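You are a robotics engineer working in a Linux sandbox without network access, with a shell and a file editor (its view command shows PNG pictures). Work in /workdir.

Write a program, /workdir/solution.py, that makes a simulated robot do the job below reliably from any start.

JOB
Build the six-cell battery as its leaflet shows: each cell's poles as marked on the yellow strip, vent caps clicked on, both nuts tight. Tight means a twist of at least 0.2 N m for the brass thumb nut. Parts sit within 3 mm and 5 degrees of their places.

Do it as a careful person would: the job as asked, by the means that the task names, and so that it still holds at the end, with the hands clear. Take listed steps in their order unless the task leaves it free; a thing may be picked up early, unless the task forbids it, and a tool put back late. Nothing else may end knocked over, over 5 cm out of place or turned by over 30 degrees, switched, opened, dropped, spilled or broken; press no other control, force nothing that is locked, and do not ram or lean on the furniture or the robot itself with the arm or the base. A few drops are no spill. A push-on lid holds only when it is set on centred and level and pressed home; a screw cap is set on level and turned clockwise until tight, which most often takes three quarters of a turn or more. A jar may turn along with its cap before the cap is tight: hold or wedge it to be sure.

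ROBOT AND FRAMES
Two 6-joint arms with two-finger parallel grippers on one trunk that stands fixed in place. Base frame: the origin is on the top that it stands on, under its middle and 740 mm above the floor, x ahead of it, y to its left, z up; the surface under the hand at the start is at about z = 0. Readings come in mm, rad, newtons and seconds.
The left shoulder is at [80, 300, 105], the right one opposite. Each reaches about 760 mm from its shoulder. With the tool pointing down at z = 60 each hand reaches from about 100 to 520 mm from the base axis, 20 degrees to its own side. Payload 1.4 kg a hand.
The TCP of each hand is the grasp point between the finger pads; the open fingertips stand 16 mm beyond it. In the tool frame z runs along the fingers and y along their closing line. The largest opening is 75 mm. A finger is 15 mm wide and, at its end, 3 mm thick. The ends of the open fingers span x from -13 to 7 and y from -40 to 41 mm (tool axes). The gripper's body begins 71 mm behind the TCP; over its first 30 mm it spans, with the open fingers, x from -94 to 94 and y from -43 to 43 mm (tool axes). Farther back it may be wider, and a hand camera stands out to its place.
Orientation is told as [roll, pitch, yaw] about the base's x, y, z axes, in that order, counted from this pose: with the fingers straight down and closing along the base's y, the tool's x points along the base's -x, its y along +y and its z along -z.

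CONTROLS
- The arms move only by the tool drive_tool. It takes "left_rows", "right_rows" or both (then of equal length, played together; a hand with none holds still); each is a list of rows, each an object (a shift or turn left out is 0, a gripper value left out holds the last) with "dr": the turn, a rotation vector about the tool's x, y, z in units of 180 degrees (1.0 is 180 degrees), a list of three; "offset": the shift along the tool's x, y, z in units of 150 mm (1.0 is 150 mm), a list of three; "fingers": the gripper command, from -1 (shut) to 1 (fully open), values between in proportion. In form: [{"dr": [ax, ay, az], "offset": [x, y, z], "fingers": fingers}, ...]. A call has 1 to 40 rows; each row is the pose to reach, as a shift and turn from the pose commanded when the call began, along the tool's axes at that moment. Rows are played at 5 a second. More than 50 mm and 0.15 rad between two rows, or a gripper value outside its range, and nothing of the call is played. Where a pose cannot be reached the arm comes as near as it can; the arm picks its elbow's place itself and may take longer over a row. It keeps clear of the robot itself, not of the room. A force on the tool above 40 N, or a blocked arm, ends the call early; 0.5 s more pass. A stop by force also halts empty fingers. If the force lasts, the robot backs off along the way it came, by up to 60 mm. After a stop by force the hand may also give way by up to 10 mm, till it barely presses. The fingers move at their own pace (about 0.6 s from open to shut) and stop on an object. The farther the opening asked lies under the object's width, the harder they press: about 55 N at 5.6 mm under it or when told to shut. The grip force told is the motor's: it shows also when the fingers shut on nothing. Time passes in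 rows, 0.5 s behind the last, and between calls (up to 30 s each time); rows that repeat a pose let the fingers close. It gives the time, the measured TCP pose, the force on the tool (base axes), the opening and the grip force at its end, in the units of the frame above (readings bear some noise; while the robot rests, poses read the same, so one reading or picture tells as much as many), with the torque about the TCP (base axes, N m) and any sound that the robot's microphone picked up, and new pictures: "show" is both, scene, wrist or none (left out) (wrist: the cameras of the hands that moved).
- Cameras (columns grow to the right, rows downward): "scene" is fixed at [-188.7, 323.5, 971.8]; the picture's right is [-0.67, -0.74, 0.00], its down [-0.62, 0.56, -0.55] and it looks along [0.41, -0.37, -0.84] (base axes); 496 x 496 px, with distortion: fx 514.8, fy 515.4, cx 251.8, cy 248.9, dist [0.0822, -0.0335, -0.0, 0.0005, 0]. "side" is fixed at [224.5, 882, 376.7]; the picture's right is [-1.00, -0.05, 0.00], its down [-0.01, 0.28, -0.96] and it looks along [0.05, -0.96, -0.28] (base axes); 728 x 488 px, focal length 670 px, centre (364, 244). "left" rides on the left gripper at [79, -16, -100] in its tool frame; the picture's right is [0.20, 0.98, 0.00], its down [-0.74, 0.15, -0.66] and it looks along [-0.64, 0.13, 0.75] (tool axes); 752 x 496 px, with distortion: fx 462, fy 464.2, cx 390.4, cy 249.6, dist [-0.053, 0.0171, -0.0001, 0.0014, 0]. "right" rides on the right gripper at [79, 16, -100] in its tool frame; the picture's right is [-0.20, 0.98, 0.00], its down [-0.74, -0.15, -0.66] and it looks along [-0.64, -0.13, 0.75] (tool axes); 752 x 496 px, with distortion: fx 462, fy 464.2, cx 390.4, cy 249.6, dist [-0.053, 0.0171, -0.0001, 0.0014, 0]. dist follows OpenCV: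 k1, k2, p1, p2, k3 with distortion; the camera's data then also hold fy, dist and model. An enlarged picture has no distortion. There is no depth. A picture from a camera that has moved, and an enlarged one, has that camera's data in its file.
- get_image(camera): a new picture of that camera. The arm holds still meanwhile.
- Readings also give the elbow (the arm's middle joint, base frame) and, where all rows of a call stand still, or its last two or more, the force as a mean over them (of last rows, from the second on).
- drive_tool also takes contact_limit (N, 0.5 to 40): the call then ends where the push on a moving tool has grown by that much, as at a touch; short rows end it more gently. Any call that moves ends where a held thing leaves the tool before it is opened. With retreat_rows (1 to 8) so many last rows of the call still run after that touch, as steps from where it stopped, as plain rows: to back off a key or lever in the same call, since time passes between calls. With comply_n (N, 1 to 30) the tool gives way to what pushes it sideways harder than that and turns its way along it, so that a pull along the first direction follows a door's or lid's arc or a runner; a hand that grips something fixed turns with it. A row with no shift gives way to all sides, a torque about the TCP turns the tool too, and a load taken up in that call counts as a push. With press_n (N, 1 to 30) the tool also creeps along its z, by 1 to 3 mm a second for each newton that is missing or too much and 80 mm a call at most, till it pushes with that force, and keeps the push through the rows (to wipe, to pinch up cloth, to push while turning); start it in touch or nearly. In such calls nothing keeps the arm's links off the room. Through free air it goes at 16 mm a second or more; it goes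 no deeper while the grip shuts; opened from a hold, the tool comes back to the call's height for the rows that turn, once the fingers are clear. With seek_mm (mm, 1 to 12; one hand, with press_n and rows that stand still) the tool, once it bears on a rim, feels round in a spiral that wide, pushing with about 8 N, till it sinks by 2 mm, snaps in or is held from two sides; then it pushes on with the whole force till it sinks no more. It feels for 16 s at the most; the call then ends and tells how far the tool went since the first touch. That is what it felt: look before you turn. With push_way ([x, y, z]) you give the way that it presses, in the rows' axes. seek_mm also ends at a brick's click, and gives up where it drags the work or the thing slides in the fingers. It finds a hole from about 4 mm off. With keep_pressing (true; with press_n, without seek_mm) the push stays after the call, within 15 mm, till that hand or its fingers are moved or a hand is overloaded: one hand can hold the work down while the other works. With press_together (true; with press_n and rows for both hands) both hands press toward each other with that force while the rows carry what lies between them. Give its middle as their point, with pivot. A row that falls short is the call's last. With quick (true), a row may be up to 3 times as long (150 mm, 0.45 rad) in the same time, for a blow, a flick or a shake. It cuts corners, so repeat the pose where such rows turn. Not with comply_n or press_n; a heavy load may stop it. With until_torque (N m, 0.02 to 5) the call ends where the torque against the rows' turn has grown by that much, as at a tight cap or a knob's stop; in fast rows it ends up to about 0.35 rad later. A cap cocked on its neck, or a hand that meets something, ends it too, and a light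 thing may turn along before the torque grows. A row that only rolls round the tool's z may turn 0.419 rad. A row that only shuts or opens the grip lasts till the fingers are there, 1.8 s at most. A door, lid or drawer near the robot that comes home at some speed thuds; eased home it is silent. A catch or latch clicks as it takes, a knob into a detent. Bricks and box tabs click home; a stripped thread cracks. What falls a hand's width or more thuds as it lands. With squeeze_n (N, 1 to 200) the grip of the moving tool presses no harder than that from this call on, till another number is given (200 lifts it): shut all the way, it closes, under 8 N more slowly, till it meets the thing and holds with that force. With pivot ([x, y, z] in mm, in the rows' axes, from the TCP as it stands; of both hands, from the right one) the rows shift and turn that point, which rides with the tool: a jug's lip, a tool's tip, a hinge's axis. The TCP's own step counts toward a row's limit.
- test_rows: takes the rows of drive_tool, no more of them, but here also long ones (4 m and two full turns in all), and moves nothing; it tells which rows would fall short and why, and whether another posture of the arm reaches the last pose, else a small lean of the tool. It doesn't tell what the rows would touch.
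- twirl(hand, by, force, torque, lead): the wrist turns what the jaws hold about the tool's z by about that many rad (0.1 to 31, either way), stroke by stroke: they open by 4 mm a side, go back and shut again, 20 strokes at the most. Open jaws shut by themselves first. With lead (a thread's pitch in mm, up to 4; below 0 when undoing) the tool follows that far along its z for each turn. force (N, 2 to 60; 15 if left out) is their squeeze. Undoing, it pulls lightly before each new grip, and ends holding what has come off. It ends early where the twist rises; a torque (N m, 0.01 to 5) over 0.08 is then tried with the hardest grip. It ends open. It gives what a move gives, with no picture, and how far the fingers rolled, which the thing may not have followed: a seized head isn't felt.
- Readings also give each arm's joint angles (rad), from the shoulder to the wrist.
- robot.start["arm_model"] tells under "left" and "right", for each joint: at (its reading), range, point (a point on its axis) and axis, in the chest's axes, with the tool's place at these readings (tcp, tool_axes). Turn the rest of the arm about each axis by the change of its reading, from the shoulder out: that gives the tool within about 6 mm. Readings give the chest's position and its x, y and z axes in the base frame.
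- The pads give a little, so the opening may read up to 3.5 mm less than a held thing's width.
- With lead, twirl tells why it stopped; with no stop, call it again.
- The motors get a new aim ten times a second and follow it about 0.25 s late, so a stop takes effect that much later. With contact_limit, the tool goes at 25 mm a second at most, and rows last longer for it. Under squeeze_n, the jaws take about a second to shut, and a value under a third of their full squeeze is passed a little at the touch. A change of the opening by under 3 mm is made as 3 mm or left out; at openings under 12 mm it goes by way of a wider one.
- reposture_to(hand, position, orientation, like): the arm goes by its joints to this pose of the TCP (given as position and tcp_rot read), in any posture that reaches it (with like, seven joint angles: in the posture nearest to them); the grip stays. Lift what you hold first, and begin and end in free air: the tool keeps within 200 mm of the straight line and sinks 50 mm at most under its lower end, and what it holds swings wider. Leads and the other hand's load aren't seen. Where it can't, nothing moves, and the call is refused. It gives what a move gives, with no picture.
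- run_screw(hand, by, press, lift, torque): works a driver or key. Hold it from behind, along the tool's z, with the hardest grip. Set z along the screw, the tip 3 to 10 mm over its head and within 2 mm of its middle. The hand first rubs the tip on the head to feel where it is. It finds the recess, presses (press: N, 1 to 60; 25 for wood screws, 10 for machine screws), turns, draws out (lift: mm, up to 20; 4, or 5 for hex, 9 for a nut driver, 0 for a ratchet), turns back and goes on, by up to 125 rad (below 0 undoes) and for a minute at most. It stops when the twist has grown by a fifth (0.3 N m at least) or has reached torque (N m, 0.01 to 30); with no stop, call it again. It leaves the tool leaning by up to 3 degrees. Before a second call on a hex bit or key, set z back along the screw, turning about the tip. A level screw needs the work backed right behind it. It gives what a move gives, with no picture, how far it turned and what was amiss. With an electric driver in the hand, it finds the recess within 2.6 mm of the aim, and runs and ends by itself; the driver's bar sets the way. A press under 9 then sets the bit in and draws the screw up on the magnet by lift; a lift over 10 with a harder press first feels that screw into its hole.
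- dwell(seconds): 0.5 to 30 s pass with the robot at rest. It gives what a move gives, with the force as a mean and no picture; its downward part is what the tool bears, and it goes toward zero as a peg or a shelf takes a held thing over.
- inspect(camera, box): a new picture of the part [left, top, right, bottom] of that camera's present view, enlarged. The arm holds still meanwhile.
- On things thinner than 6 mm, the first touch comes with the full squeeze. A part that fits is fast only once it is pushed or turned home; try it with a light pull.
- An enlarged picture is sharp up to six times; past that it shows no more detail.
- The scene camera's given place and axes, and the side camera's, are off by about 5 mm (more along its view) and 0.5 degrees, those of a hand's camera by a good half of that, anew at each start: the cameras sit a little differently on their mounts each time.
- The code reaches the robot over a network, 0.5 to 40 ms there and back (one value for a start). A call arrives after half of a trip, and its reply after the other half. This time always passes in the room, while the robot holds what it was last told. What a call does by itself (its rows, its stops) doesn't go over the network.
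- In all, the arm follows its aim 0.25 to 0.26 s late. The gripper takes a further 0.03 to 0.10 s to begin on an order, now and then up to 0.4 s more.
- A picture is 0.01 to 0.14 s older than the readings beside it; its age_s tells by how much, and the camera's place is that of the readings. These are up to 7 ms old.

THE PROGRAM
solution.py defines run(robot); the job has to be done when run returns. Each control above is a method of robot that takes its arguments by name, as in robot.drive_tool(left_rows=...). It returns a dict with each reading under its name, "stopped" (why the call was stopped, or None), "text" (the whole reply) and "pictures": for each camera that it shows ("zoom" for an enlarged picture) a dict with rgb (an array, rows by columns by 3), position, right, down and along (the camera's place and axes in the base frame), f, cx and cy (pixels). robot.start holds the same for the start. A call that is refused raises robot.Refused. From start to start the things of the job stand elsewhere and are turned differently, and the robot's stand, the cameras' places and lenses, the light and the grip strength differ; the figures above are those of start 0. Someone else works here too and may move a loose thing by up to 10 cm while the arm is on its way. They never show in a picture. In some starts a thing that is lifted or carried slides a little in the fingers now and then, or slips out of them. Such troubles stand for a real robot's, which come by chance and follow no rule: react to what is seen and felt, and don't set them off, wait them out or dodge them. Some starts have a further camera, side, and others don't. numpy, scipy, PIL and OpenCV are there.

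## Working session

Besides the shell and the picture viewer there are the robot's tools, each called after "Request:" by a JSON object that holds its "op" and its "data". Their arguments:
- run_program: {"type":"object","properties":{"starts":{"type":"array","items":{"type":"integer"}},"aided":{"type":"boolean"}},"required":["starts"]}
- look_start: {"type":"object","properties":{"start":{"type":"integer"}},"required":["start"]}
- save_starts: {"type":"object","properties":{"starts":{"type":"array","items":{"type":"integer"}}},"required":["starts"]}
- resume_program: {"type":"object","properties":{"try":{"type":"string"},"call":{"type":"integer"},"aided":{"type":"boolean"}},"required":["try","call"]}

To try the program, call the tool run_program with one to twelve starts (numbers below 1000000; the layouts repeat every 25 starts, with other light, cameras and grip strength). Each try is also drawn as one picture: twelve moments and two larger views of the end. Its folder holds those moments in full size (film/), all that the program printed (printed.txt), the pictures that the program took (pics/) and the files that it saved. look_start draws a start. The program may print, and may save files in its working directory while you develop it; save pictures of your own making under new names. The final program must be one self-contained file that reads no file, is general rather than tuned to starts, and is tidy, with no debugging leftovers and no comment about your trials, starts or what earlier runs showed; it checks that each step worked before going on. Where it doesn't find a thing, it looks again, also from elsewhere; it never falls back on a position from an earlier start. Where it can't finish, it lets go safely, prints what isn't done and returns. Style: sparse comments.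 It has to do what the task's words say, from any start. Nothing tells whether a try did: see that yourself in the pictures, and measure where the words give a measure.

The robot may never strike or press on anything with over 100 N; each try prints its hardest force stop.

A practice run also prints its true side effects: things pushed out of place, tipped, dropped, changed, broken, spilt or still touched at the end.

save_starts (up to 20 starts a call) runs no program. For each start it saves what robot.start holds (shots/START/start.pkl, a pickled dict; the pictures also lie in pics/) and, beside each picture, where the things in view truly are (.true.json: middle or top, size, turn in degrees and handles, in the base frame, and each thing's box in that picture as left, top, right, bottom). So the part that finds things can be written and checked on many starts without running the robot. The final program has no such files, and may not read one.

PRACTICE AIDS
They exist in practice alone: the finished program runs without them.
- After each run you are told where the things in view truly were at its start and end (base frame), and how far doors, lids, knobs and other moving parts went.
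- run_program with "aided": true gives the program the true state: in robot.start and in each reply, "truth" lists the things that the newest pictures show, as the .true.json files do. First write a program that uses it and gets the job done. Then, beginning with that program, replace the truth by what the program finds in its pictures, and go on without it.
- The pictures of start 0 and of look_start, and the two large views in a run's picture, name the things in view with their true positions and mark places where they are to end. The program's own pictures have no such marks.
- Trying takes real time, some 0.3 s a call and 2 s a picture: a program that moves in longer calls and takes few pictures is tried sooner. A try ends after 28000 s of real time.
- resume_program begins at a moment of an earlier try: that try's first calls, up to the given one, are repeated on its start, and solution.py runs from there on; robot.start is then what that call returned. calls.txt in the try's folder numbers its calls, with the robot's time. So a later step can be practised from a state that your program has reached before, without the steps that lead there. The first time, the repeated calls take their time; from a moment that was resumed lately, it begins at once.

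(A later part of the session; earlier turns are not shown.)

```bash
cd /workdir; pkill -f t55.py; ls; wc -l src/*.py; cat src/10_geometry.py src/20_shapes.py
```

```text
__pycache__
bak
dev
pics
runs
shots
solution.py
src
start0
   180 src/10_geometry.py
   275 src/20_shapes.py
   246 src/30_view.py
    95 src/40_belief.py
   195 src/50_arm.py
   354 src/60_world.py
   113 src/70_space.py
   262 src/80_rig.py
   245 src/85_plan.py
   509 src/90_job.py
  2474 total
"""Builds the six-cell battery: cells, vent caps, links, cover and thumb nuts, in the leaflet's order."""
import itertools

import cv2
import numpy as np

cv2.setNumThreads(1)
X, Y, Z = np.eye(3)
DEG = np.pi / 180


# ---------------------------------------------------------------- geometry

def turn(v):
    return cv2.Rodrigues(np.asarray(v, float))[0]


def turn_of(R):
    return cv2.Rodrigues(np.ascontiguousarray(R[:3, :3]))[0].ravel()


def pose(p=(0, 0, 0), R=None):
    T = np.eye(4)
    T[:3, 3] = p
    if R is not None:
        T[:3, :3] = R
    return T


def flat(x, y, yaw=0.0, z=0.0):
    return pose((x, y, z), turn(Z * yaw))


def yaw_of(T):
    return np.arctan2(T[1, 0] - T[0, 1], T[0, 0] + T[1, 1])


def inv(T):
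    return pose(-T[:3, :3].T @ T[:3, 3], T[:3, :3].T)


def move(T, P):
    return np.asarray(P) @ T[:3, :3].T + T[:3, 3]


def carry(T, P):
    """The same points under many poses."""
    return P @ T[..., :3, :3].swapaxes(-1, -2) + T[..., None, :3, 3]


def nudge(v):
    return pose(v[:3], turn(v[3:]))


def nudge_of(T):
    return np.r_[T[:3, 3], turn_of(T)]


def skew(v):
    return np.array([[0, -v[2], v[1]], [v[2], 0, -v[0]], [-v[1], v[0], 0]])


def adjoint(T):
    """Carries a small nudge in frame T over to the frame that T is given in."""
    A = np.zeros((6, 6))
    A[:3, :3] = A[3:, 3:] = T[:3, :3]
    A[:3, 3:] = skew(T[:3, 3]) @ T[:3, :3]
    return A


def spread(mm, deg):
    return np.diag(np.r_[np.broadcast_to(mm, 3), np.broadcast_to(deg, 3) * DEG] ** 2)


def norm(v):
    return np.linalg.norm(v, axis=-1)


def unit(v):
    return v / (norm(v)[..., None] + 1e-12)


def wrap(a):
    return (a + np.pi) % (2 * np.pi) - np.pi


def lean(T):
    return np.arccos(np.clip(T[2, 2], -1, 1))


def between(at, s, rows):
    return np.array([np.interp(at, s, column) for column in np.transpose(rows)]).T


def box_gaps(P, boxes):
    d = np.maximum(boxes[:, :3] - P[:, None], P[:, None] - boxes[:, 3:])
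    return (norm(np.maximum(d, 0)) + np.minimum(d.max(-1), 0)).min(1)


def square(R):
    u, _, v = np.linalg.svd(R)
    return u @ v


def spin(axis, a):
    """Rotations about one base axis, for an array of angles."""
    R = np.zeros(np.shape(a) + (3, 3))
    i, j = (axis + 1) % 3, (axis + 2) % 3
    R[..., axis, axis] = 1
    R[..., i, i] = R[..., j, j] = np.cos(a)
    R[..., j, i] = np.sin(a)
    R[..., i, j] = -R[..., j, i]
    return R


DOWN = np.diag([-1.0, 1, -1])


class Chain:
    """An arm's kinematics. Joints: slew, shoulder, elbow, wrist pitch, wrist lean, roll."""
    UPPER, FORE, CRANK, WRIST, OUT = 264.0, 245.0, 60.0, 74.0, 20.0
    TIP = np.array([44.0, 0, 166.25])
    USED = [0, 1, 3, 4, 5, 6]

    def __init__(self, model, chest):
        axis = np.array(model['axis'])[self.USED]
        self.base = np.r_[model['point'][0][:2], round(chest[2])]
        s = np.sign(axis[0, 2])
        self.sign = np.array([s, 1, 1, 1, -s, -s])
        self.zero = np.array([0, 0, 0, 0, np.pi / 2, 0])
        ends = (np.array(model['range'])[self.USED].T - self.zero) * self.sign
        self.low, self.high = ends.min(0), ends.max(0)

    def joints(self, reading):
        return (np.array(reading)[self.USED] - self.zero) * self.sign

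    def links(self, q):
        """Shoulder, elbow, wrist pitch and wrist points, and the tool pose."""
        a, b, c, d, e, g = np.moveaxis(q, -1, 0)
        r = np.cumsum([self.OUT + 0 * a, self.UPPER * np.sin(b),
                       self.FORE * np.sin(b + c) - self.CRANK * np.cos(b + c), self.WRIST * np.sin(b + c + d)], 0)
        z = np.cumsum([0 * a, self.UPPER * np.cos(b),
                       self.FORE * np.cos(b + c) + self.CRANK * np.sin(b + c), self.WRIST * np.cos(b + c + d)], 0)
        points = np.stack([r * np.cos(a), r * np.sin(a), z], -1) + self.base
        T = np.zeros(np.shape(a) + (4, 4))
        T[..., :3, :3] = spin(2, a) @ spin(1, b + c + d - np.pi) @ spin(0, e) @ spin(2, g) @ DOWN
        T[..., :3, 3] = points[3] + T[..., :3, :3] @ self.TIP
        T[..., 3, 3] = 1
        return points, T

    def tool(self, q):
        return self.links(q)[1]

    def jacobian(self, q):
        """The tool's nudge, in its own axes, per joint turn."""
        points, T = self.links(q)
        side = spin(2, q[0])[:, 1]
        axes = np.array([Z, side, side, side, spin(2, q[0]) @ spin(1, q[1:4].sum() - np.pi)[:, 0], -T[:3, 2]])
        arms = T[:3, 3] - np.vstack([self.base, points, points[3]])
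        return np.vstack([T[:3, :3].T @ np.cross(axes, arms).T, T[:3, :3].T @ axes.T])

    def solve(self, T):
        """Joint angles for tool poses, and how far (rad) they stay within the joints' ranges."""
        w = T[..., :3, 3] - T[..., :3, :3] @ self.TIP - self.base
        a = np.arctan2(w[..., 1], w[..., 0])
        M = spin(2, -a) @ T[..., :3, :3] @ DOWN
        pitch = np.arctan2(M[..., 0, 2], M[..., 2, 2])
        r = norm(w[..., :2]) - self.OUT + self.WRIST * np.sin(pitch)
        z = w[..., 2] + self.WRIST * np.cos(pitch)
        fore = np.hypot(self.FORE, self.CRANK)
        cos = (r * r + z * z - self.UPPER ** 2 - fore ** 2) / (2 * self.UPPER * fore)
        bend = np.arccos(np.clip(cos, -1, 1))
        b = np.arctan2(r, z) - np.arctan2(fore * np.sin(bend), self.UPPER + fore * np.cos(bend))
        c = bend + np.arctan2(self.CRANK, self.FORE)
        q = np.stack([a, b, c, pitch + np.pi - b - c, np.arcsin(np.clip(-M[..., 1, 2], -1, 1)),
                      np.arctan2(M[..., 1, 0], M[..., 1, 1])], -1)
        return q, np.minimum(self.room(q), 2 * (1.005 - cos))

    def room(self, q):
        return np.minimum(q - self.low, self.high - q).min(-1)


# ---------------------------------------------------------------- the parts' shapes (mm)

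WOOD, BLUE, THREAD, RED, BLACK, CREAM, STEEL, ORANGE, COPPER, YELLOW, BRASS, CLEAR, DARK, PAPER, FINGER, GLOSS = range(16)

PITCH, FLOOR, RIM, STUD, STUD_TOP = 42.0, 7.6, 45.5, 143.0, 143.0
LID, COLLAR, NOZZLE, POST_TOP, POST = 90.0, 93.0, 96.3, 105.0, 17.5
LINK_TOP, PLATE = 23.0, 5.0


class Shape:
    """A part's solids, and sample points on the edges that show in a picture."""

    def __init__(self, step):
        self.step, self.boxes, self.rods, self.edges = step, [], [], []

    def _add(self, P, along, n1, n2, radius, inner, outer, hint):
        rows = [np.broadcast_to(np.asarray(v, float), P.shape) for v in (along, n1, n2, hint)]
        self.edges.append(np.c_[P, *rows, np.tile([radius, inner, outer], (len(P), 1))])

    def _dots(self, a, b):
        a, b = np.asarray(a, float), np.asarray(b, float)
        n = max(1, round(norm(b - a) / self.step))
        return a + ((np.arange(n) + 0.5) / n)[:, None] * (b - a), unit(b - a)

    def corner(self, a, b, n1, n2, stuff, radius=0.0):
        self._add(*self._dots(a, b), n1, n2, radius, stuff, -1, np.add(n1, n2))

    def border(self, a, b, face, inner, outer, outward):
        self._add(*self._dots(a, b), face, face, 0, inner, outer, outward)

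    def solid(self, lo, hi, stuff):
        self.boxes.append(np.r_[np.minimum(lo, hi), np.maximum(lo, hi), stuff])

    def box(self, lo, hi, stuff, radius=0.0, without=(), solid=True):
        """without: outward normals of the faces that lie against something and have no edges."""
        ends = np.array([np.minimum(lo, hi) + radius, np.maximum(lo, hi) - radius])
        if solid:
            self.solid(ends[0] - 0.5 * radius, ends[1] + 0.5 * radius, stuff)
        for k in range(3):
            i, j = (k + 1) % 3, (k + 2) % 3
            for si, sj in ((0, 0), (0, 1), (1, 0), (1, 1)):
                n1, n2 = np.eye(3)[i] * (2 * si - 1), np.eye(3)[j] * (2 * sj - 1)
                if not any(n1 @ w > 0.5 or n2 @ w > 0.5 for w in without):
                    e = ends.copy()
                    e[:, i], e[:, j] = ends[si, i], ends[sj, j]
                    self.corner(e[0], e[1], n1, n2, stuff, radius)

    def _round(self, r, face):
        n = int(np.clip(2 * np.pi * r / self.step * 1.5, 8, 36))
        u = np.roll(np.abs(face), 1)
        t = np.arange(n)[:, None] * 2 * np.pi / n
        out = np.cos(t) * u + np.sin(t) * np.cross(face, u)
        return out, np.cross(face, out)

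    def disc(self, centre, r, face, inner, outer, hole=False):
        out, along = self._round(r, face)
        self._add(centre + r * out, along, face, face, 0, inner, outer, -out if hole else out)

    def rim(self, centre, r, face, stuff, radius=0.0):
        out, along = self._round(r, face)
        self._add(centre + (r - radius) * out - radius * face, along, face, out, radius, stuff, -1, face + out)

    def rod(self, x, y, z0, z1, r, stuff, sides=True):
        self.rods.append([x, y, z0, z1, r, stuff])
        for s in (-1, 1) if sides else ():
            self._add(*self._dots((x, y, z0), (x, y, z1)), 0, 0, s * r, stuff, -1, 0)

    def done(self, key):
        self.key = np.array(key, float)
        self.boxes = np.array(self.boxes, np.float32).reshape(-1, 7)
        self.rods = np.array(self.rods, np.float32).reshape(-1, 6)
        self.edges = np.vstack(self.edges)
        r = self.rods
        self.hull = np.vstack([self.boxes[:, :6], np.c_[r[:, :2] - r[:, 4:5], r[:, 2], r[:, :2] + r[:, 4:5], r[:, 3]]])
        self.lo, self.hi = self.hull[:, :3].min(0), self.hull[:, 3:].max(0)
        self.middle, self.size = (self.lo + self.hi) / 2, norm(self.hi - self.lo) / 2
        self.bulk, fine = self.lattice(27), self.lattice(max(13.5, self.size / 8))
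        self.skin = fine[(np.minimum(fine - self.lo, self.hi - fine) < 0.1).any(1)]
        return self

    def lattice(self, step):
        return np.stack(np.meshgrid(*(np.linspace(a, b, 2 + int((b - a) / step)) for a, b in zip(self.lo, self.hi))), -1).reshape(-1, 3)

    def laid(self, axis, deg):
        """The pose of the part when tipped about a level axis, over the origin and touching the table."""
        R, rims = turn(axis * deg * DEG), self.edges[self.edges[:, 12:15].any(1)]
        return pose(np.r_[-R[:2] @ self.middle, (rims[:, 15] - rims[:, :3] @ R[2]).max()], R) if deg else np.eye(4)

    def cast(self, eye, rays, shrink=0.25):
        """How far along each ray the part is first hit, and the stuff there."""
        eye, d = eye.astype(np.float32), rays.astype(np.float32) + np.float32(1e-9)
        b, r = self.boxes, self.rods
        near, far = np.float32(0), np.float32(np.inf)
        for k in range(3):
            t0, t1 = (b[:, k] + shrink - eye[k]) / d[:, k, None], (b[:, k + 3] - shrink - eye[k]) / d[:, k, None]
            near, far = np.maximum(near, np.minimum(t0, t1)), np.minimum(far, np.maximum(t0, t1))
        hits = np.where(near < far, near, np.inf)
        e = eye[:2] - r[:, :2]
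        a = (d[:, :2] ** 2).sum(1)[:, None]
        mid = -(d[:, :2] @ e.T) / a
        off = d[:, :1] * e[:, 1] - d[:, 1:2] * e[:, 0]
        half = np.sqrt(np.maximum(a * (r[:, 4] - shrink) ** 2 - off ** 2, 0)) / a
        t0, t1 = (r[:, 2] + shrink - eye[2]) / d[:, 2:], (r[:, 3] - shrink - eye[2]) / d[:, 2:]
        near, far = np.maximum(mid - half, np.minimum(t0, t1)), np.minimum(mid + half, np.maximum(t0, t1))
        hits = np.c_[hits, np.where((near < far) & (near > 0), near, np.inf)]
        return hits.min(1), np.r_[b[:, 6], r[:, 5]].astype(int)[hits.argmin(1)]

    def outline(self, eye):
        """Edge points that face the eye: place, direction, way out, stuff inside and outside (-1: behind)."""
        E = self.edges
        P, along, n1, n2, hint, radius = E[:, :3], E[:, 3:6], E[:, 6:9], E[:, 9:12], E[:, 12:15], E[:, 15]
        view = unit(P - eye)
        out = unit(np.cross(along, view))
        side = ~hint.any(1)
        out *= np.where(side, np.sign(radius), np.where((out * hint).sum(1) < 0, -1, 1))[:, None]
        f1, f2 = (n1 * view).sum(1) < 0, (n2 * view).sum(1) < 0
        inner, outer = E[:, 16].astype(int), E[:, 17].astype(int)
        crease = f1 & f2 & (outer < 0)
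        keep = (f1 | f2 | side) & ~(crease & (radius > 0.6)) & (norm(np.cross(along, view)) > 0.15)
        keep &= (outer < 0) | ((n1 * view).sum(1) < -0.2)
        P = P + np.abs(radius)[:, None] * np.where(crease[:, None], unit(hint), out)
        return P[keep], along[keep], out[keep], inner[keep], np.where(crease, inner, outer)[keep]


def cell_shape():
    s = Shape(3.0)
    s.box((-16, -26, 0), (16, 26, 78), CREAM, 1.5, [Z])
    s.box((-16, -10, 78), (16, 10, LID), CREAM, 0.5, [Y, -Y, -Z])
    s.rod(0, 0, LID, NOZZLE - 2, 4.5, CREAM, False)
    s.rod(0, 0, LID, NOZZLE, 3.0, CREAM, False)
    s.disc((0, 0, NOZZLE), 2.5, Z, DARK, CREAM)
    for k, stuff in ((-1, RED), (1, BLACK)):
        s.box((-16, 10 * k, 78), (16, 26 * k, LID), stuff, 0.5, [-k * Y, -Z])
        s.border((-16, 10 * k, LID), (16, 10 * k, LID), Z, stuff, CREAM, -k * Y)
        s.border((-16, 26 * k, 78.2), (16, 26 * k, 78.2), k * Y, stuff, CREAM, -Z)
        for j in (-1, 1):
            s.border((16 * j, 10 * k, 78), (16 * j, 10 * k, LID), j * X, stuff, CREAM, -k * Y)
            s.border((16 * j, 10 * k, 78.2), (16 * j, 26 * k, 78.2), j * X, stuff, CREAM, -Z)
        s.rod(0, POST * k, LID, COLLAR, 6, stuff, False)
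        s.rod(0, POST * k, COLLAR, 100.5, 3.5, STEEL)
        s.rod(0, POST * k, 100.5, POST_TOP, 2.2, STEEL, False)
        s.rim((0, POST * k, POST_TOP), 2, Z, STEEL)
    return s.done((0, -18, 88))


def carrier_shape():
    s = Shape(5.0)
    half, wide = 126.4, 31.4
    s.box((-156, -40, 1.5), (156, 40, FLOOR), BLUE, 0.5, [-Z])
    s.box((-half, -wide, FLOOR), (half, wide, RIM), BLUE, 0, [-Z], False)
    for k in (-1, 1):
        s.solid((-half, wide * k, FLOOR), (half, 26.6 * k, 42.5), BLUE)
        s.solid((-half, wide * k, FLOOR), (half, 30 * k, RIM - 0.5), BLUE)
        s.rod(STUD * k, 0, 12, STUD_TOP - 15, 2.9, STEEL)
    for i in range(7):
        x = (i - 3) * PITCH
        s.solid((max(x - 4.4, -half), -27, FLOOR), (min(x + 4.4, half), 27, 42.5), BLUE)
    for i in range(6):
        x = (i - 2.5) * PITCH
        for k in (-1, 1):
            s.corner((x + 16.6 * k, -23, 41.5), (x + 16.6 * k, 23, 41.5), -k * X, Z, BLUE)
            s.corner((x - 13, 26.6 * k, 41.5), (x + 13, 26.6 * k, 41.5), -k * Y, Z, BLUE)
    s.step = 1.1
    for k in (-1, 1):
        s.rod(STUD * k, 0, STUD_TOP - 15, STUD_TOP - 2, 2.9, THREAD)
        s.rim((STUD * k, 0, STUD_TOP), 1.8, Z, THREAD)
    return s.done((0, 0, 25))


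def link_shape():
    s = Shape(1.5)
    s.box((-29, -7, 0), (29, 7, 3.7), COPPER)
    s.box((-11.9, -6.9, 2.5), (11.9, 6.9, LINK_TOP), ORANGE, 1.5, [-Z])
    for k in (-1, 1):
        s.disc((PITCH / 2 * k, 0, 3.7), 4.3, Z, COPPER, -2, hole=True)
        s.disc((PITCH / 2 * k, 0, 0), 4.3, -Z, COPPER, -2, hole=True)
    return s.done((0, 0, 12))


def cap_shape():
    s = Shape(1.2)
    s.rod(0, 0, 5, 14.5, 7.9, YELLOW)
    s.rod(0, 0, 0, 15.7, 7.5, YELLOW, False)
    s.rim((0, 0, 16.1), 7.9, Z, YELLOW, 1.6)
    s.rim((0, 0, 0), 7.5, -Z, YELLOW)
    s.disc((0, 0, 16.1), 0.9, Z, DARK, YELLOW)
    s.disc((0, 0, 0), 4.7, -Z, YELLOW, YELLOW, hole=True)
    return s.done((0, 0, 9))


def nut_shape():
    s = Shape(1.5)
    s.rod(0, 0, 6.6, 15.4, 12.7, BRASS)
    s.rod(0, 0, 0, 7, 6.75, BRASS, False)
    s.rim((0, 0, 16), 12.45, Z, GLOSS)
    s.rim((0, 0, 6.3), 12.7, -Z, BRASS)
    s.rim((0, 0, 0.7), 6.75, -Z, BRASS)
    s.step = 3.0
    s.disc((0, 0, 16), 3.3, Z, DARK, GLOSS)
    s.disc((0, 0, 0), 3.1, -Z, DARK, BRASS)
    return s.done((0, 0, 11))


def cover_shape():
    s = Shape(3.0)
    s.box((-49.8, -7.5, 24), (49.8, 7.5, 40), BLACK, 2.0)
    for k in (-1, 1):
        s.box((36.2 * k, -7.4, PLATE - 1), (49.8 * k, 7.4, 25), BLACK, 1.0, [Z, -Z])
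        s.disc((STUD * k, 0, PLATE), 4.2, Z, CLEAR, -2, hole=True)
    s.step = 7.0
    s.box((-156, -28, 0), (156, 28, PLATE), CLEAR)
    return s.done((0, 0, 27))


def leaflet_shape():
    s = Shape(10.0)
    s.box((0, -215.5, 0), (2, 215.5, 305), PAPER)
    s.done((0, 0, 152))
    s.hull[0, 3] = s.hi[0] = 90  # its prop
    return s


SHAPES = dict(carrier=carrier_shape(), cell=cell_shape(), cap=cap_shape(), link=link_shape(),
              cover=cover_shape(), nut=nut_shape(), leaflet=leaflet_shape())

# One finger, y counted from its inner face: the outline that its camera sees, and two convex pieces that hold it.
FINGER_LINE = np.array([(6.2, 22.5, -47.6), (6.1, 7.7, -11.5), (5.9, 2.6, 16), (5.9, 0.1, 16), (-4.9, 0.1, 16),
                        (-17.3, 0.15, 2.5), (-51.9, 2.4, -36.1)])
FINGER_PIECES = [np.array([(6, 0, 16), (6, 2.7, 16), (-5, 0, 16), (-5, 2.7, 16), (6, 0, -12), (6, 7.8, -12), (-30, 0, -12),
                           (-30, 3, -12)]),
                 np.array([(6, 0, -11), (6, 7.7, -11), (-30, 0, -11), (6, 23, -48), (6, 0, -48), (-62, 1, -48), (6, 25, -80),
                           (6, 0, -80), (-80, 1, -70), (-60, 20, -70)])]


def finger_shape(opening):
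    s = Shape(1.5)
    s.solid((0, 0, -200), (1, 1, -199), BLACK)
    for side in (-1, 1):
        line = (FINGER_LINE + (0, opening / 2, 0)) * (1, side, 1)
        for a, b, out in zip(line, line[1:], (Y * side, Y * side, Z, -X, -X, -X)):
            s.border(a, b, unit(X - Z), FINGER, WOOD, out)
    return s.done((0, 0, 0))


def camera_mount(side):
    R = np.array([[0.2029, -0.7386, -0.6429], [0.9792, 0.153, 0.1332], [0, -0.6565, 0.7543]])
    return pose((78.65, -16.35 * side, -99.7), square(np.diag([1, side, 1]) @ R @ np.diag([side, 1, 1])))


def beads(*stops):
    """Balls (x, y, z, radius) strung closely along a line of such balls."""
    stops = np.array(stops, float)
    counts = [int(norm(b[:3] - a[:3]) / (a[3] + b[3] + 3) * 1.4) + 1 for a, b in zip(stops, stops[1:])]
    return np.vstack([np.linspace(a, b, n, endpoint=False) for a, b, n in zip(stops, stops[1:], counts)] + [stops[-1]])


FINGER_BALLS = np.vstack([beads((4.5, 1.4, 14.6, 1.5), (2.5, 4, -11, 4), (-3, 13, -52, 12)),
                          beads((-3.5, 1.4, 14.6, 1.5), (-15, 2.3, 1.5, 2.5), (-46, 5, -35, 5), (-76, 11, -60, 11)),
                          beads((-6, 3, -2, 3), (-28, 12, -50, 12)), [(-50, 12, -56, 11)]])


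def hand_balls(side):
    rails = [beads((x, -34, -74, 15), (x, 34, -74, 15)) for x in (-76, -44, -12)]
    return np.vstack(rails + [beads((-44, 0, -105, 34), (-44, 0, -190, 34)), [(-78, 0, -98, 20)],
                              beads((-5, -4 * side, -120, 11), (62, -14 * side, -110, 10)), [(85, -17 * side, -107, 21)]])


POLE_BALLS = beads((-2, 0, 15, 60), (-5, 0, 85, 44), (-150, 0, 620, 32))


def pole_gaps(P):
    x, y, z = np.moveaxis(P, -1, 0)
    return np.hypot(x - np.interp(z, (85, 620), (-4, -150)), y) - np.interp(z, (30, 80, 300), (64, 40, 22))
```

```bash
cd /workdir; cat src/30_view.py src/40_belief.py
```

```text
# ---------------------------------------------------------------- pictures

TABLE_RGB = np.array([200.0, 160, 100])
# Colours of each stuff once the table reads TABLE_RGB: log red/green, log green/blue, log brightness, and their spreads.
COLOURS = {
    WOOD: [(.215, .45, 0, .03, .06, .3)],
    BLUE: [(-.27, -.19, -.8, .09, .08, .45)],
    THREAD: [(.18, .26, -.8, .07, .08, .3), (.08, .13, -.3, .08, .09, .45)],
    RED: [(1.17, .22, -.45, .2, .13, .3), (.7, .12, -.25, .15, .08, .25), (.98, .38, -1.05, .13, .09, .2)],
    BLACK: [(.05, .08, -1.1, .05, .06, .33), (.17, .28, -1.3, .06, .1, .27)],
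    CREAM: [(.07, .23, .2, .035, .05, .25), (.17, .39, -.1, .04, .06, .3), (.21, .46, -.8, .04, .06, .2)],
    STEEL: [(.08, .13, -.3, .08, .09, .45), (.2, .33, -.45, .06, .06, .25)],
    ORANGE: [(.76, 1.0, -.35, .07, .22, .3), (.58, .52, -.2, .07, .1, .25), (.87, .92, -1.1, .09, .14, .2)],
    COPPER: [(.6, .62, -.6, .1, .16, .3), (.37, .42, -.3, .06, .07, .35), (.75, .78, -1.2, .07, .1, .2)],
    YELLOW: [(.25, 1.6, -.2, .055, .3, .32), (.12, .9, .15, .035, .1, .15), (.35, 1.6, -.7, .05, .28, .25)],
    BRASS: [(.35, 1.1, -.8, .08, .22, .4), (.24, .95, .1, .06, .13, .25), (.48, 1.45, -.65, .05, .18, .28)],
    CLEAR: [(.1, .22, 0, .04, .06, .3)],
    DARK: [(.15, .3, -1.4, .2, .4, .45)],
    PAPER: [(.03, .06, .2, .035, .05, .25)],
    FINGER: [(.13, .25, -1.15, .07, .12, .25)],
    GLOSS: [(.24, .95, .1, .06, .2, .25), (.05, .3, .45, .07, .25, .12), (.35, 1.1, -.8, .08, .22, .4), (.48, 1.45, -.65, .05, .18, .28)],
}


def tint(rgb):
    v = np.log(rgb + 10.0)
    return np.stack([v[..., 0] - v[..., 1], v[..., 1] - v[..., 2], np.log((rgb.mean(-1) + 10) / 163)], -1)


def colour_table():
    shades = tint(np.indices((64, 64, 80)).reshape(3, -1).T[:, ::-1] * 4 + 2.0).astype(np.float32)
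    table = np.zeros((len(COLOURS), len(shades)), np.float32)
    for stuff, blobs in COLOURS.items():
        for blob in np.array(blobs, np.float32):
            far = (((shades - blob[:3]) / blob[3:]) ** 2).sum(1)
            table[stuff] = np.maximum(table[stuff], 1 / (1 + (far / 7) ** 3))
    return table, shades[:, 2].copy()


LIKENESS, BRIGHTNESS = colour_table()
SHADE = np.array([blobs[0][2] for blobs in COLOURS.values()], np.float32)


def table_colour(px, before):
    """The table's colour among these pixels; the earlier value where too little of it shows."""
    t = tint(px * (TABLE_RGB / before))
    near = (abs(t[:, 0] - 0.22) < 0.06) & (abs(t[:, 1] - 0.47) < 0.12) & (t[:, 2] > -0.8)
    return np.median(px[near], 0) if near.sum() >= 300 else before


class View:
    """A picture without distortion, its colours levelled by the table's."""

    def __init__(self, shot, fixed=False):
        rgb, self.fixed = np.ascontiguousarray(shot['rgb']), fixed
        self.given = pose(shot['position'], square(np.c_[shot['right'], shot['down'], shot['along']]))
        self.focal = np.array([shot['f'], shot.get('fy', shot['f'])])
        self.centre = np.array([shot['cx'], shot['cy']]) - 0.5
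        self.size = np.array(rgb.shape[1::-1])
        self.clear = np.ones(rgb.shape[:2], np.uint8)
        if shot.get('dist') is not None:
            K = np.c_[np.r_[np.diag(self.focal), [[0, 0]]], np.r_[self.centre, 1]]
            grid = cv2.initUndistortRectifyMap(K, np.array(shot['dist'], float), None, K, rgb.shape[1::-1], cv2.CV_32F)
            rgb = cv2.remap(rgb, *grid, cv2.INTER_CUBIC, borderMode=cv2.BORDER_REPLICATE)
            self.clear = cv2.remap(self.clear, *grid, cv2.INTER_NEAREST)
        self.clear[[0, 1, -2, -1]] = self.clear[:, [0, 1, -2, -1]] = 0
        self.rgb = cv2.GaussianBlur(rgb.astype(np.float32), (0, 0), 0.7)

    def level(self, before, unhidden):
        uv = np.mgrid[:self.size[0]:6, :self.size[1]:6].T
        rays, eye = self.rays(uv) @ self.given[:3, :3].T, self.given[:3, 3]
        bare = (rays[..., 2] < -0.15) & (self.at(unhidden, uv) > 0)
        px = self.at(self.rgb, uv[bare])
        if before is None:
            # Between the arms, the commonest warm colour is the table's.
            amid = px[(abs((eye - rays[bare] * eye[2] / rays[bare][:, 2:])[:, :2] - (260, 0)) < (290, 440)).all(1)]
            t = tint(amid := amid[::1 + len(amid) // 600] if len(amid) > 20 else px[::20])
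            warm = t[:, 0] + t[:, 1] >= np.percentile(t[:, 0] + t[:, 1], 75) - 0.12
            alike = (abs(t[warm, None] - t[warm]) < (0.03, 0.06, 0.5)).all(-1)
            before = table_colour(px, np.median(amid[warm][alike[alike.sum(1).argmax()]], 0))
        self.wood = table_colour(px, before)
        self.rgb *= np.float32(TABLE_RGB / self.wood)
        c = np.minimum(self.rgb * 0.25, [79, 63, 63]).astype(np.int32)
        self.code = (c[..., 2] * 64 + c[..., 1]) * 80 + c[..., 0]

    def pixels(self, P):
        return P[..., :2] / np.maximum(P[..., 2:], 1) * self.focal + self.centre

    def rays(self, uv):
        x = (uv - self.centre) / self.focal
        return unit(np.concatenate([x, np.ones_like(x[..., :1])], -1))

    def at(self, layer, uv):
        u = np.clip(uv[..., 0] + 0.5, 0, self.size[0] - 1).astype(np.int32)
        v = np.clip(uv[..., 1] + 0.5, 0, self.size[1] - 1).astype(np.int32)
        return layer[v, u]

    def like(self, stuff):
        return LIKENESS[stuff][self.code]

    def hide(self, P, margin=0, layer=None):
        """Takes the outline of these points (camera frame) out of the picture."""
        P = P[P[:, 2] > 8]
        if len(P) > 2:
            hull = cv2.convexHull(np.clip(self.pixels(P), -5000, 5000).astype(np.int32))
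            layer = self.clear if layer is None else layer
            cv2.fillConvexPoly(layer, hull, 0)
            if margin:
                cv2.polylines(layer, [hull], True, 0, 2 * margin)

    def hide_balls(self, P, radii):
        for (u, v), z, r in zip(self.pixels(P), P[:, 2], radii):
            if z > 60 and abs(u) + abs(v) < 9000:
                cv2.circle(self.clear, (int(u), int(v)), int(r * self.focal[0] / z), 0, -1)

    def spots(self, weight, least):
        """Middles and areas of the patches where the weight is high."""
        _, _, stats, middles = cv2.connectedComponentsWithStats(np.uint8(weight > 0.5) & self.clear)
        big = np.nonzero(stats[1:, 4] >= least)[0] + 1
        return middles[big], stats[big, 4]


# ---------------------------------------------------------------- fitting a shape to a picture

RANDOM = np.random.default_rng(0).standard_normal((1500, 6))


class Outline:
    """The edge points of a part that a camera can see. T and the others' poses are in the camera's frame."""

    def __init__(self, view, shape, T, others, most=260, cut=True):
        eye = inv(T)[:3, 3]
        P, along, out, inner, outer = shape.outline(eye)
        self.whole = len(P)
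        Pc = move(T, P)
        keep = np.nonzero((Pc[:, 2] > 25) & (view.at(view.clear, view.pixels(Pc)) >= cut))[0]
        if len(keep) > 2 * most:
            keep = keep[np.argsort(RANDOM[keep % 1500, 0])[:2 * most]]
        P, along, out, inner, outer, Pc = (a[keep] for a in (P, along, out, inner, outer, Pc))
        far = norm(Pc)
        gap = np.maximum(2 * far / view.focal[0], 0.5)[:, None] * (out @ T[:3, :3].T)
        rays = unit(np.r_[Pc, Pc + gap])
        depth, stuff = shape.cast(eye, rays @ T[:3, :3])
        hidden = depth[:len(P)] < far - 1.5
        for other, To in others:
            middle = move(To, other.middle)
            if (norm(np.cross(rays, middle)) < other.size).any():
                d, s = other.cast(inv(To)[:3, 3], rays @ To[:3, :3], 0)
                hidden |= np.minimum(d[:len(P)], d[len(P):]) < far - 1.5
                depth, stuff = np.minimum(d, depth), np.where(d < depth, s, stuff)
        behind = np.where(np.isfinite(depth), stuff, WOOD)[len(P):]
        seen = np.nonzero(~hidden)[0]
        self.share = len(seen) / max(len(P), 1) * min(1, len(P) / min(self.whole, 2 * most))
        seen = seen[np.argsort(RANDOM[seen, 1])[:most]]
        self.P, self.along, self.out, self.inner = P[seen], along[seen], out[seen], inner[seen]
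        self.outer = np.where(outer < 0, behind, outer)[seen]

    def project(self, view, T):
        """Pixels, outward normals in the picture, and the pixels' change per nudge of the part."""
        Pc, R = move(T, self.P), T[:3, :3]
        z = np.maximum(Pc[:, 2], 10)[:, None, None]
        D = (R[:2] - Pc[:, :2, None] / z * R[2]) * view.focal[:, None] / z
        t = (D @ self.along[:, :, None])[..., 0]
        n = unit(t[:, ::-1] * [1, -1])
        n *= np.sign((n * (D @ self.out[:, :, None])[..., 0]).sum(1))[:, None]
        return view.pixels(Pc), n, np.concatenate([D, np.cross(self.P[:, None], D)], 2)

    def match(self, view, uv, n, width):
        """How well the colours on both sides of the edges agree with the part's, for many placings at once."""
        inside, outside = view.at(view.code, uv - min(width, 3) * n), view.at(view.code, uv + width * n)
        a = LIKENESS[self.inner, inside]
        step = a - LIKENESS[self.inner, outside]
        step += 0.5 * (LIKENESS[self.outer, outside] - LIKENESS[self.outer, inside])
        drop = np.clip(SHADE[self.inner] - SHADE[self.outer], -1, 1)
        step += drop * np.clip(1.5 * (BRIGHTNESS[inside] - BRIGHTNESS[outside]), -0.7, 0.7)
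        weight = np.where(np.isin(self.inner, (CREAM, STEEL, CLEAR)), 0.5, 1)
        return (np.where(view.at(view.clear, uv), 0.6 * a + step, 0.6) * weight).mean(-1)

    def edges(self, view, uv, n, reach):
        """Where along each normal the picture has a fitting edge, and how sure that is."""
        s = np.arange(-reach - 2, reach + 2.01, 0.5)
        grid = (uv[:, None] + s[:, None] * n[:, None]).astype(np.float32)
        rgb = cv2.remap(view.rgb, grid, None, cv2.INTER_LINEAR, borderMode=cv2.BORDER_REPLICATE)
        d = rgb[:, 3:] - rgb[:, :-3]
        slope = norm(d + 1.2 * (d - d.mean(-1, keepdims=True)))
        slope = (slope[:, 1:] + slope[:, :-1]) / 2
        left, mid, right = slope[:, 1:-3], slope[:, 2:-2], slope[:, 3:-1]
        strength = (mid / (rgb[:, 4:-4].mean(-1) + 25)) ** 2
        like = LIKENESS[self.inner[:, None], view.at(view.code, grid)]
        differs = (self.inner != self.outer)[:, None]
        sure = strength / (strength + 0.012) * (0.2 + 0.8 * like[:, :-8]) * (1 - 0.5 * differs * like[:, 8:])
        sure *= (mid >= left) & (mid > right) & (view.at(view.clear, grid[:, 4:-4]) > 0)
        k = np.arange(len(uv)), np.argmax(sure * np.exp(-(s[4:-4] / reach) ** 2), 1)
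        bend = np.maximum(2 * mid[k] - left[k] - right[k], 1e-6)
        return s[4:-4][k[1]] + np.clip(0.25 * (right[k] - left[k]) / bend, -0.3, 0.3), sure[k], like[k]


def search(view, line, T, cov):
    """The likeliest nudge by the colours alone, from draws that close in on it."""
    uv, n, J = line.project(view, T)
    info, mean, size = np.linalg.inv(cov), np.zeros(6), np.ptp(uv, axis=0).min()
    for count in (1500, 600, 400, 400, 400, 400):
        blur = np.sqrt(np.einsum('nij,jk,nik->n', J, cov, J).mean() / 2)
        if blur < 1.3:
            break
        draws = mean + 1.3 * np.r_[[[0] * 6], RANDOM[:count]] @ np.linalg.cholesky(cov).T
        spots = np.float32(uv) + (np.float32(draws) @ np.float32(J.reshape(-1, 6).T)).reshape(len(draws), -1, 2)
        score = line.match(view, spots, np.float32(n), np.clip(0.4 * blur, 1.5, max(size / 5, 1.5)))
        best = draws[np.argsort(((draws @ info) * draws).sum(1) * 0.006 - score)[:25]]
        share = unit(np.arange(25.0, 0, -1)) ** 2
        mean = share @ best
        cov = 0.8 * (best - mean).T * share @ (best - mean) + 0.06 * cov
    return mean


class Fit:
    """A part's pose in a picture, from a guess T and its covariance. shift is the nudge from the guess."""

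    def __init__(self, view, shape, T, cov, others=()):
        self.T, self.shift, self.info, self.score, self.count, self.share = T, np.zeros(6), np.zeros((6, 6)), 0, 0, 0
        self.surprise = 0
        line = Outline(view, shape, T, others, 150)
        if len(line.P) < 12:
            return
        prior, self.shift = np.linalg.inv(cov), search(view, line, T, cov)
        for reach in (6, 4, 3, 2, 2):
            self.T = T @ nudge(self.shift)
            if reach > 2:
                line = Outline(view, shape, self.T, others)
            self.count, self.share = len(line.P), line.share
            if self.count < 12:
                return
            uv, n, J = line.project(view, self.T)
            off, sure, like = line.edges(view, uv, n, reach)
            J, step = (n[:, None] @ J)[:, 0], np.zeros(6)
            for _ in range(4):
                miss = off - J @ step
                w = sure / (1 + (miss / (0.3 * reach)) ** 2) * min(1, 60 / self.count) / 0.4
                self.info = J.T * w @ J
                step = np.linalg.solve(self.info + prior, J.T @ (w * off) - prior @ self.shift)
            self.shift = self.shift + step
        self.T, self.line, self.hit = T @ nudge(self.shift), line, np.minimum(2 * sure, 1) * (abs(miss) < 1.2)
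        self.score = (self.hit * (0.3 + 0.7 * like)).mean()
        self.surprise = self.shift @ prior @ self.shift


# ---------------------------------------------------------------- what is believed, and how firmly

class Guess:
    """A pose, and how a nudge of it follows from the belief's unknowns."""

    def __init__(self, T, A):
        self.T, self.A = T, A

    def __matmul__(self, other):
        if isinstance(other, Guess):
            return Guess(self.T @ other.T, adjoint(inv(other.T)) @ self.A + other.A)
        return Guess(self.T @ other, adjoint(inv(other)) @ self.A)

    def inv(self):
        return Guess(inv(self.T), -adjoint(self.T) @ self.A)


class Belief:
    """A Kalman filter over the cameras' places, the arms' errors and the parts' poses."""
    SIZE = 300

    def __init__(self):
        self.P, self.unknowns, self.free = np.zeros((self.SIZE, self.SIZE)), [], list(range(self.SIZE))

    def cov(self, guess):
        return guess.A @ self.P @ guess.A.T

    def learn(self, guess, shift, info, blur):
        """Takes in a fit that was made under the guess's covariance plus blur."""
        gain = self.P @ guess.A.T
        S = guess.A @ gain + blur
        step = gain @ np.linalg.solve(S, shift)
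        self.P -= gain @ np.linalg.solve(np.eye(len(S)) + info @ S, info) @ gain.T
        self.P = (self.P + self.P.T) / 2
        for unknown in self.unknowns:
            unknown.shift(step[unknown.at])

    def measure(self, guess, miss, noise):
        """Takes in a direct reading of what the guess's rows stand for."""
        S, info = self.cov(guess) + 1e-6 * np.eye(len(miss)), np.diag(np.asarray(noise, float) ** -2)
        self.learn(guess, S @ np.linalg.solve(S + np.linalg.inv(info), miss), info, 1e-6 * np.eye(len(miss)))


class Numbers:
    def __init__(self, belief, cov):
        self.belief, self.value = belief, np.zeros(len(cov))
        self.at, belief.free = belief.free[:len(cov)], belief.free[len(cov):]
        self.A = np.eye(belief.SIZE)[self.at]
        belief.unknowns.append(self)
        self.loosen(cov)

    def shift(self, step):
        self.value = self.value + step

    def loosen(self, cov):
        self.belief.P[np.ix_(self.at, self.at)] += cov

    def fade(self, keep):
        self.belief.P[self.at] *= keep
        self.belief.P[:, self.at] *= keep
        self.value = self.value * keep

    def drop(self):
        self.fade(0)
        self.belief.unknowns.remove(self)
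        self.belief.free = self.belief.free + self.at


class Frame(Numbers):
    def __init__(self, belief, T, cov):
        super().__init__(belief, cov)
        self.T = T

    def shift(self, step):
        """The doubt stays as it is in the outer frame's axes."""
        P, A = self.belief.P, adjoint(inv(nudge(step)))
        P[self.at] = A @ P[self.at]
        P[:, self.at] = P[:, self.at] @ A.T
        self.T = self.T @ nudge(step)

    def guess(self):
        return Guess(self.T, self.A)

    def become(self, guess):
        P = self.belief.P
        P[self.at] = guess.A @ P
        P[:, self.at] = P @ guess.A.T
        self.T = pose(guess.T[:3, 3], square(guess.T[:3, :3]))

    def restart(self, T, cov):
        self.fade(0)
        self.loosen(cov)
        self.T = T
```

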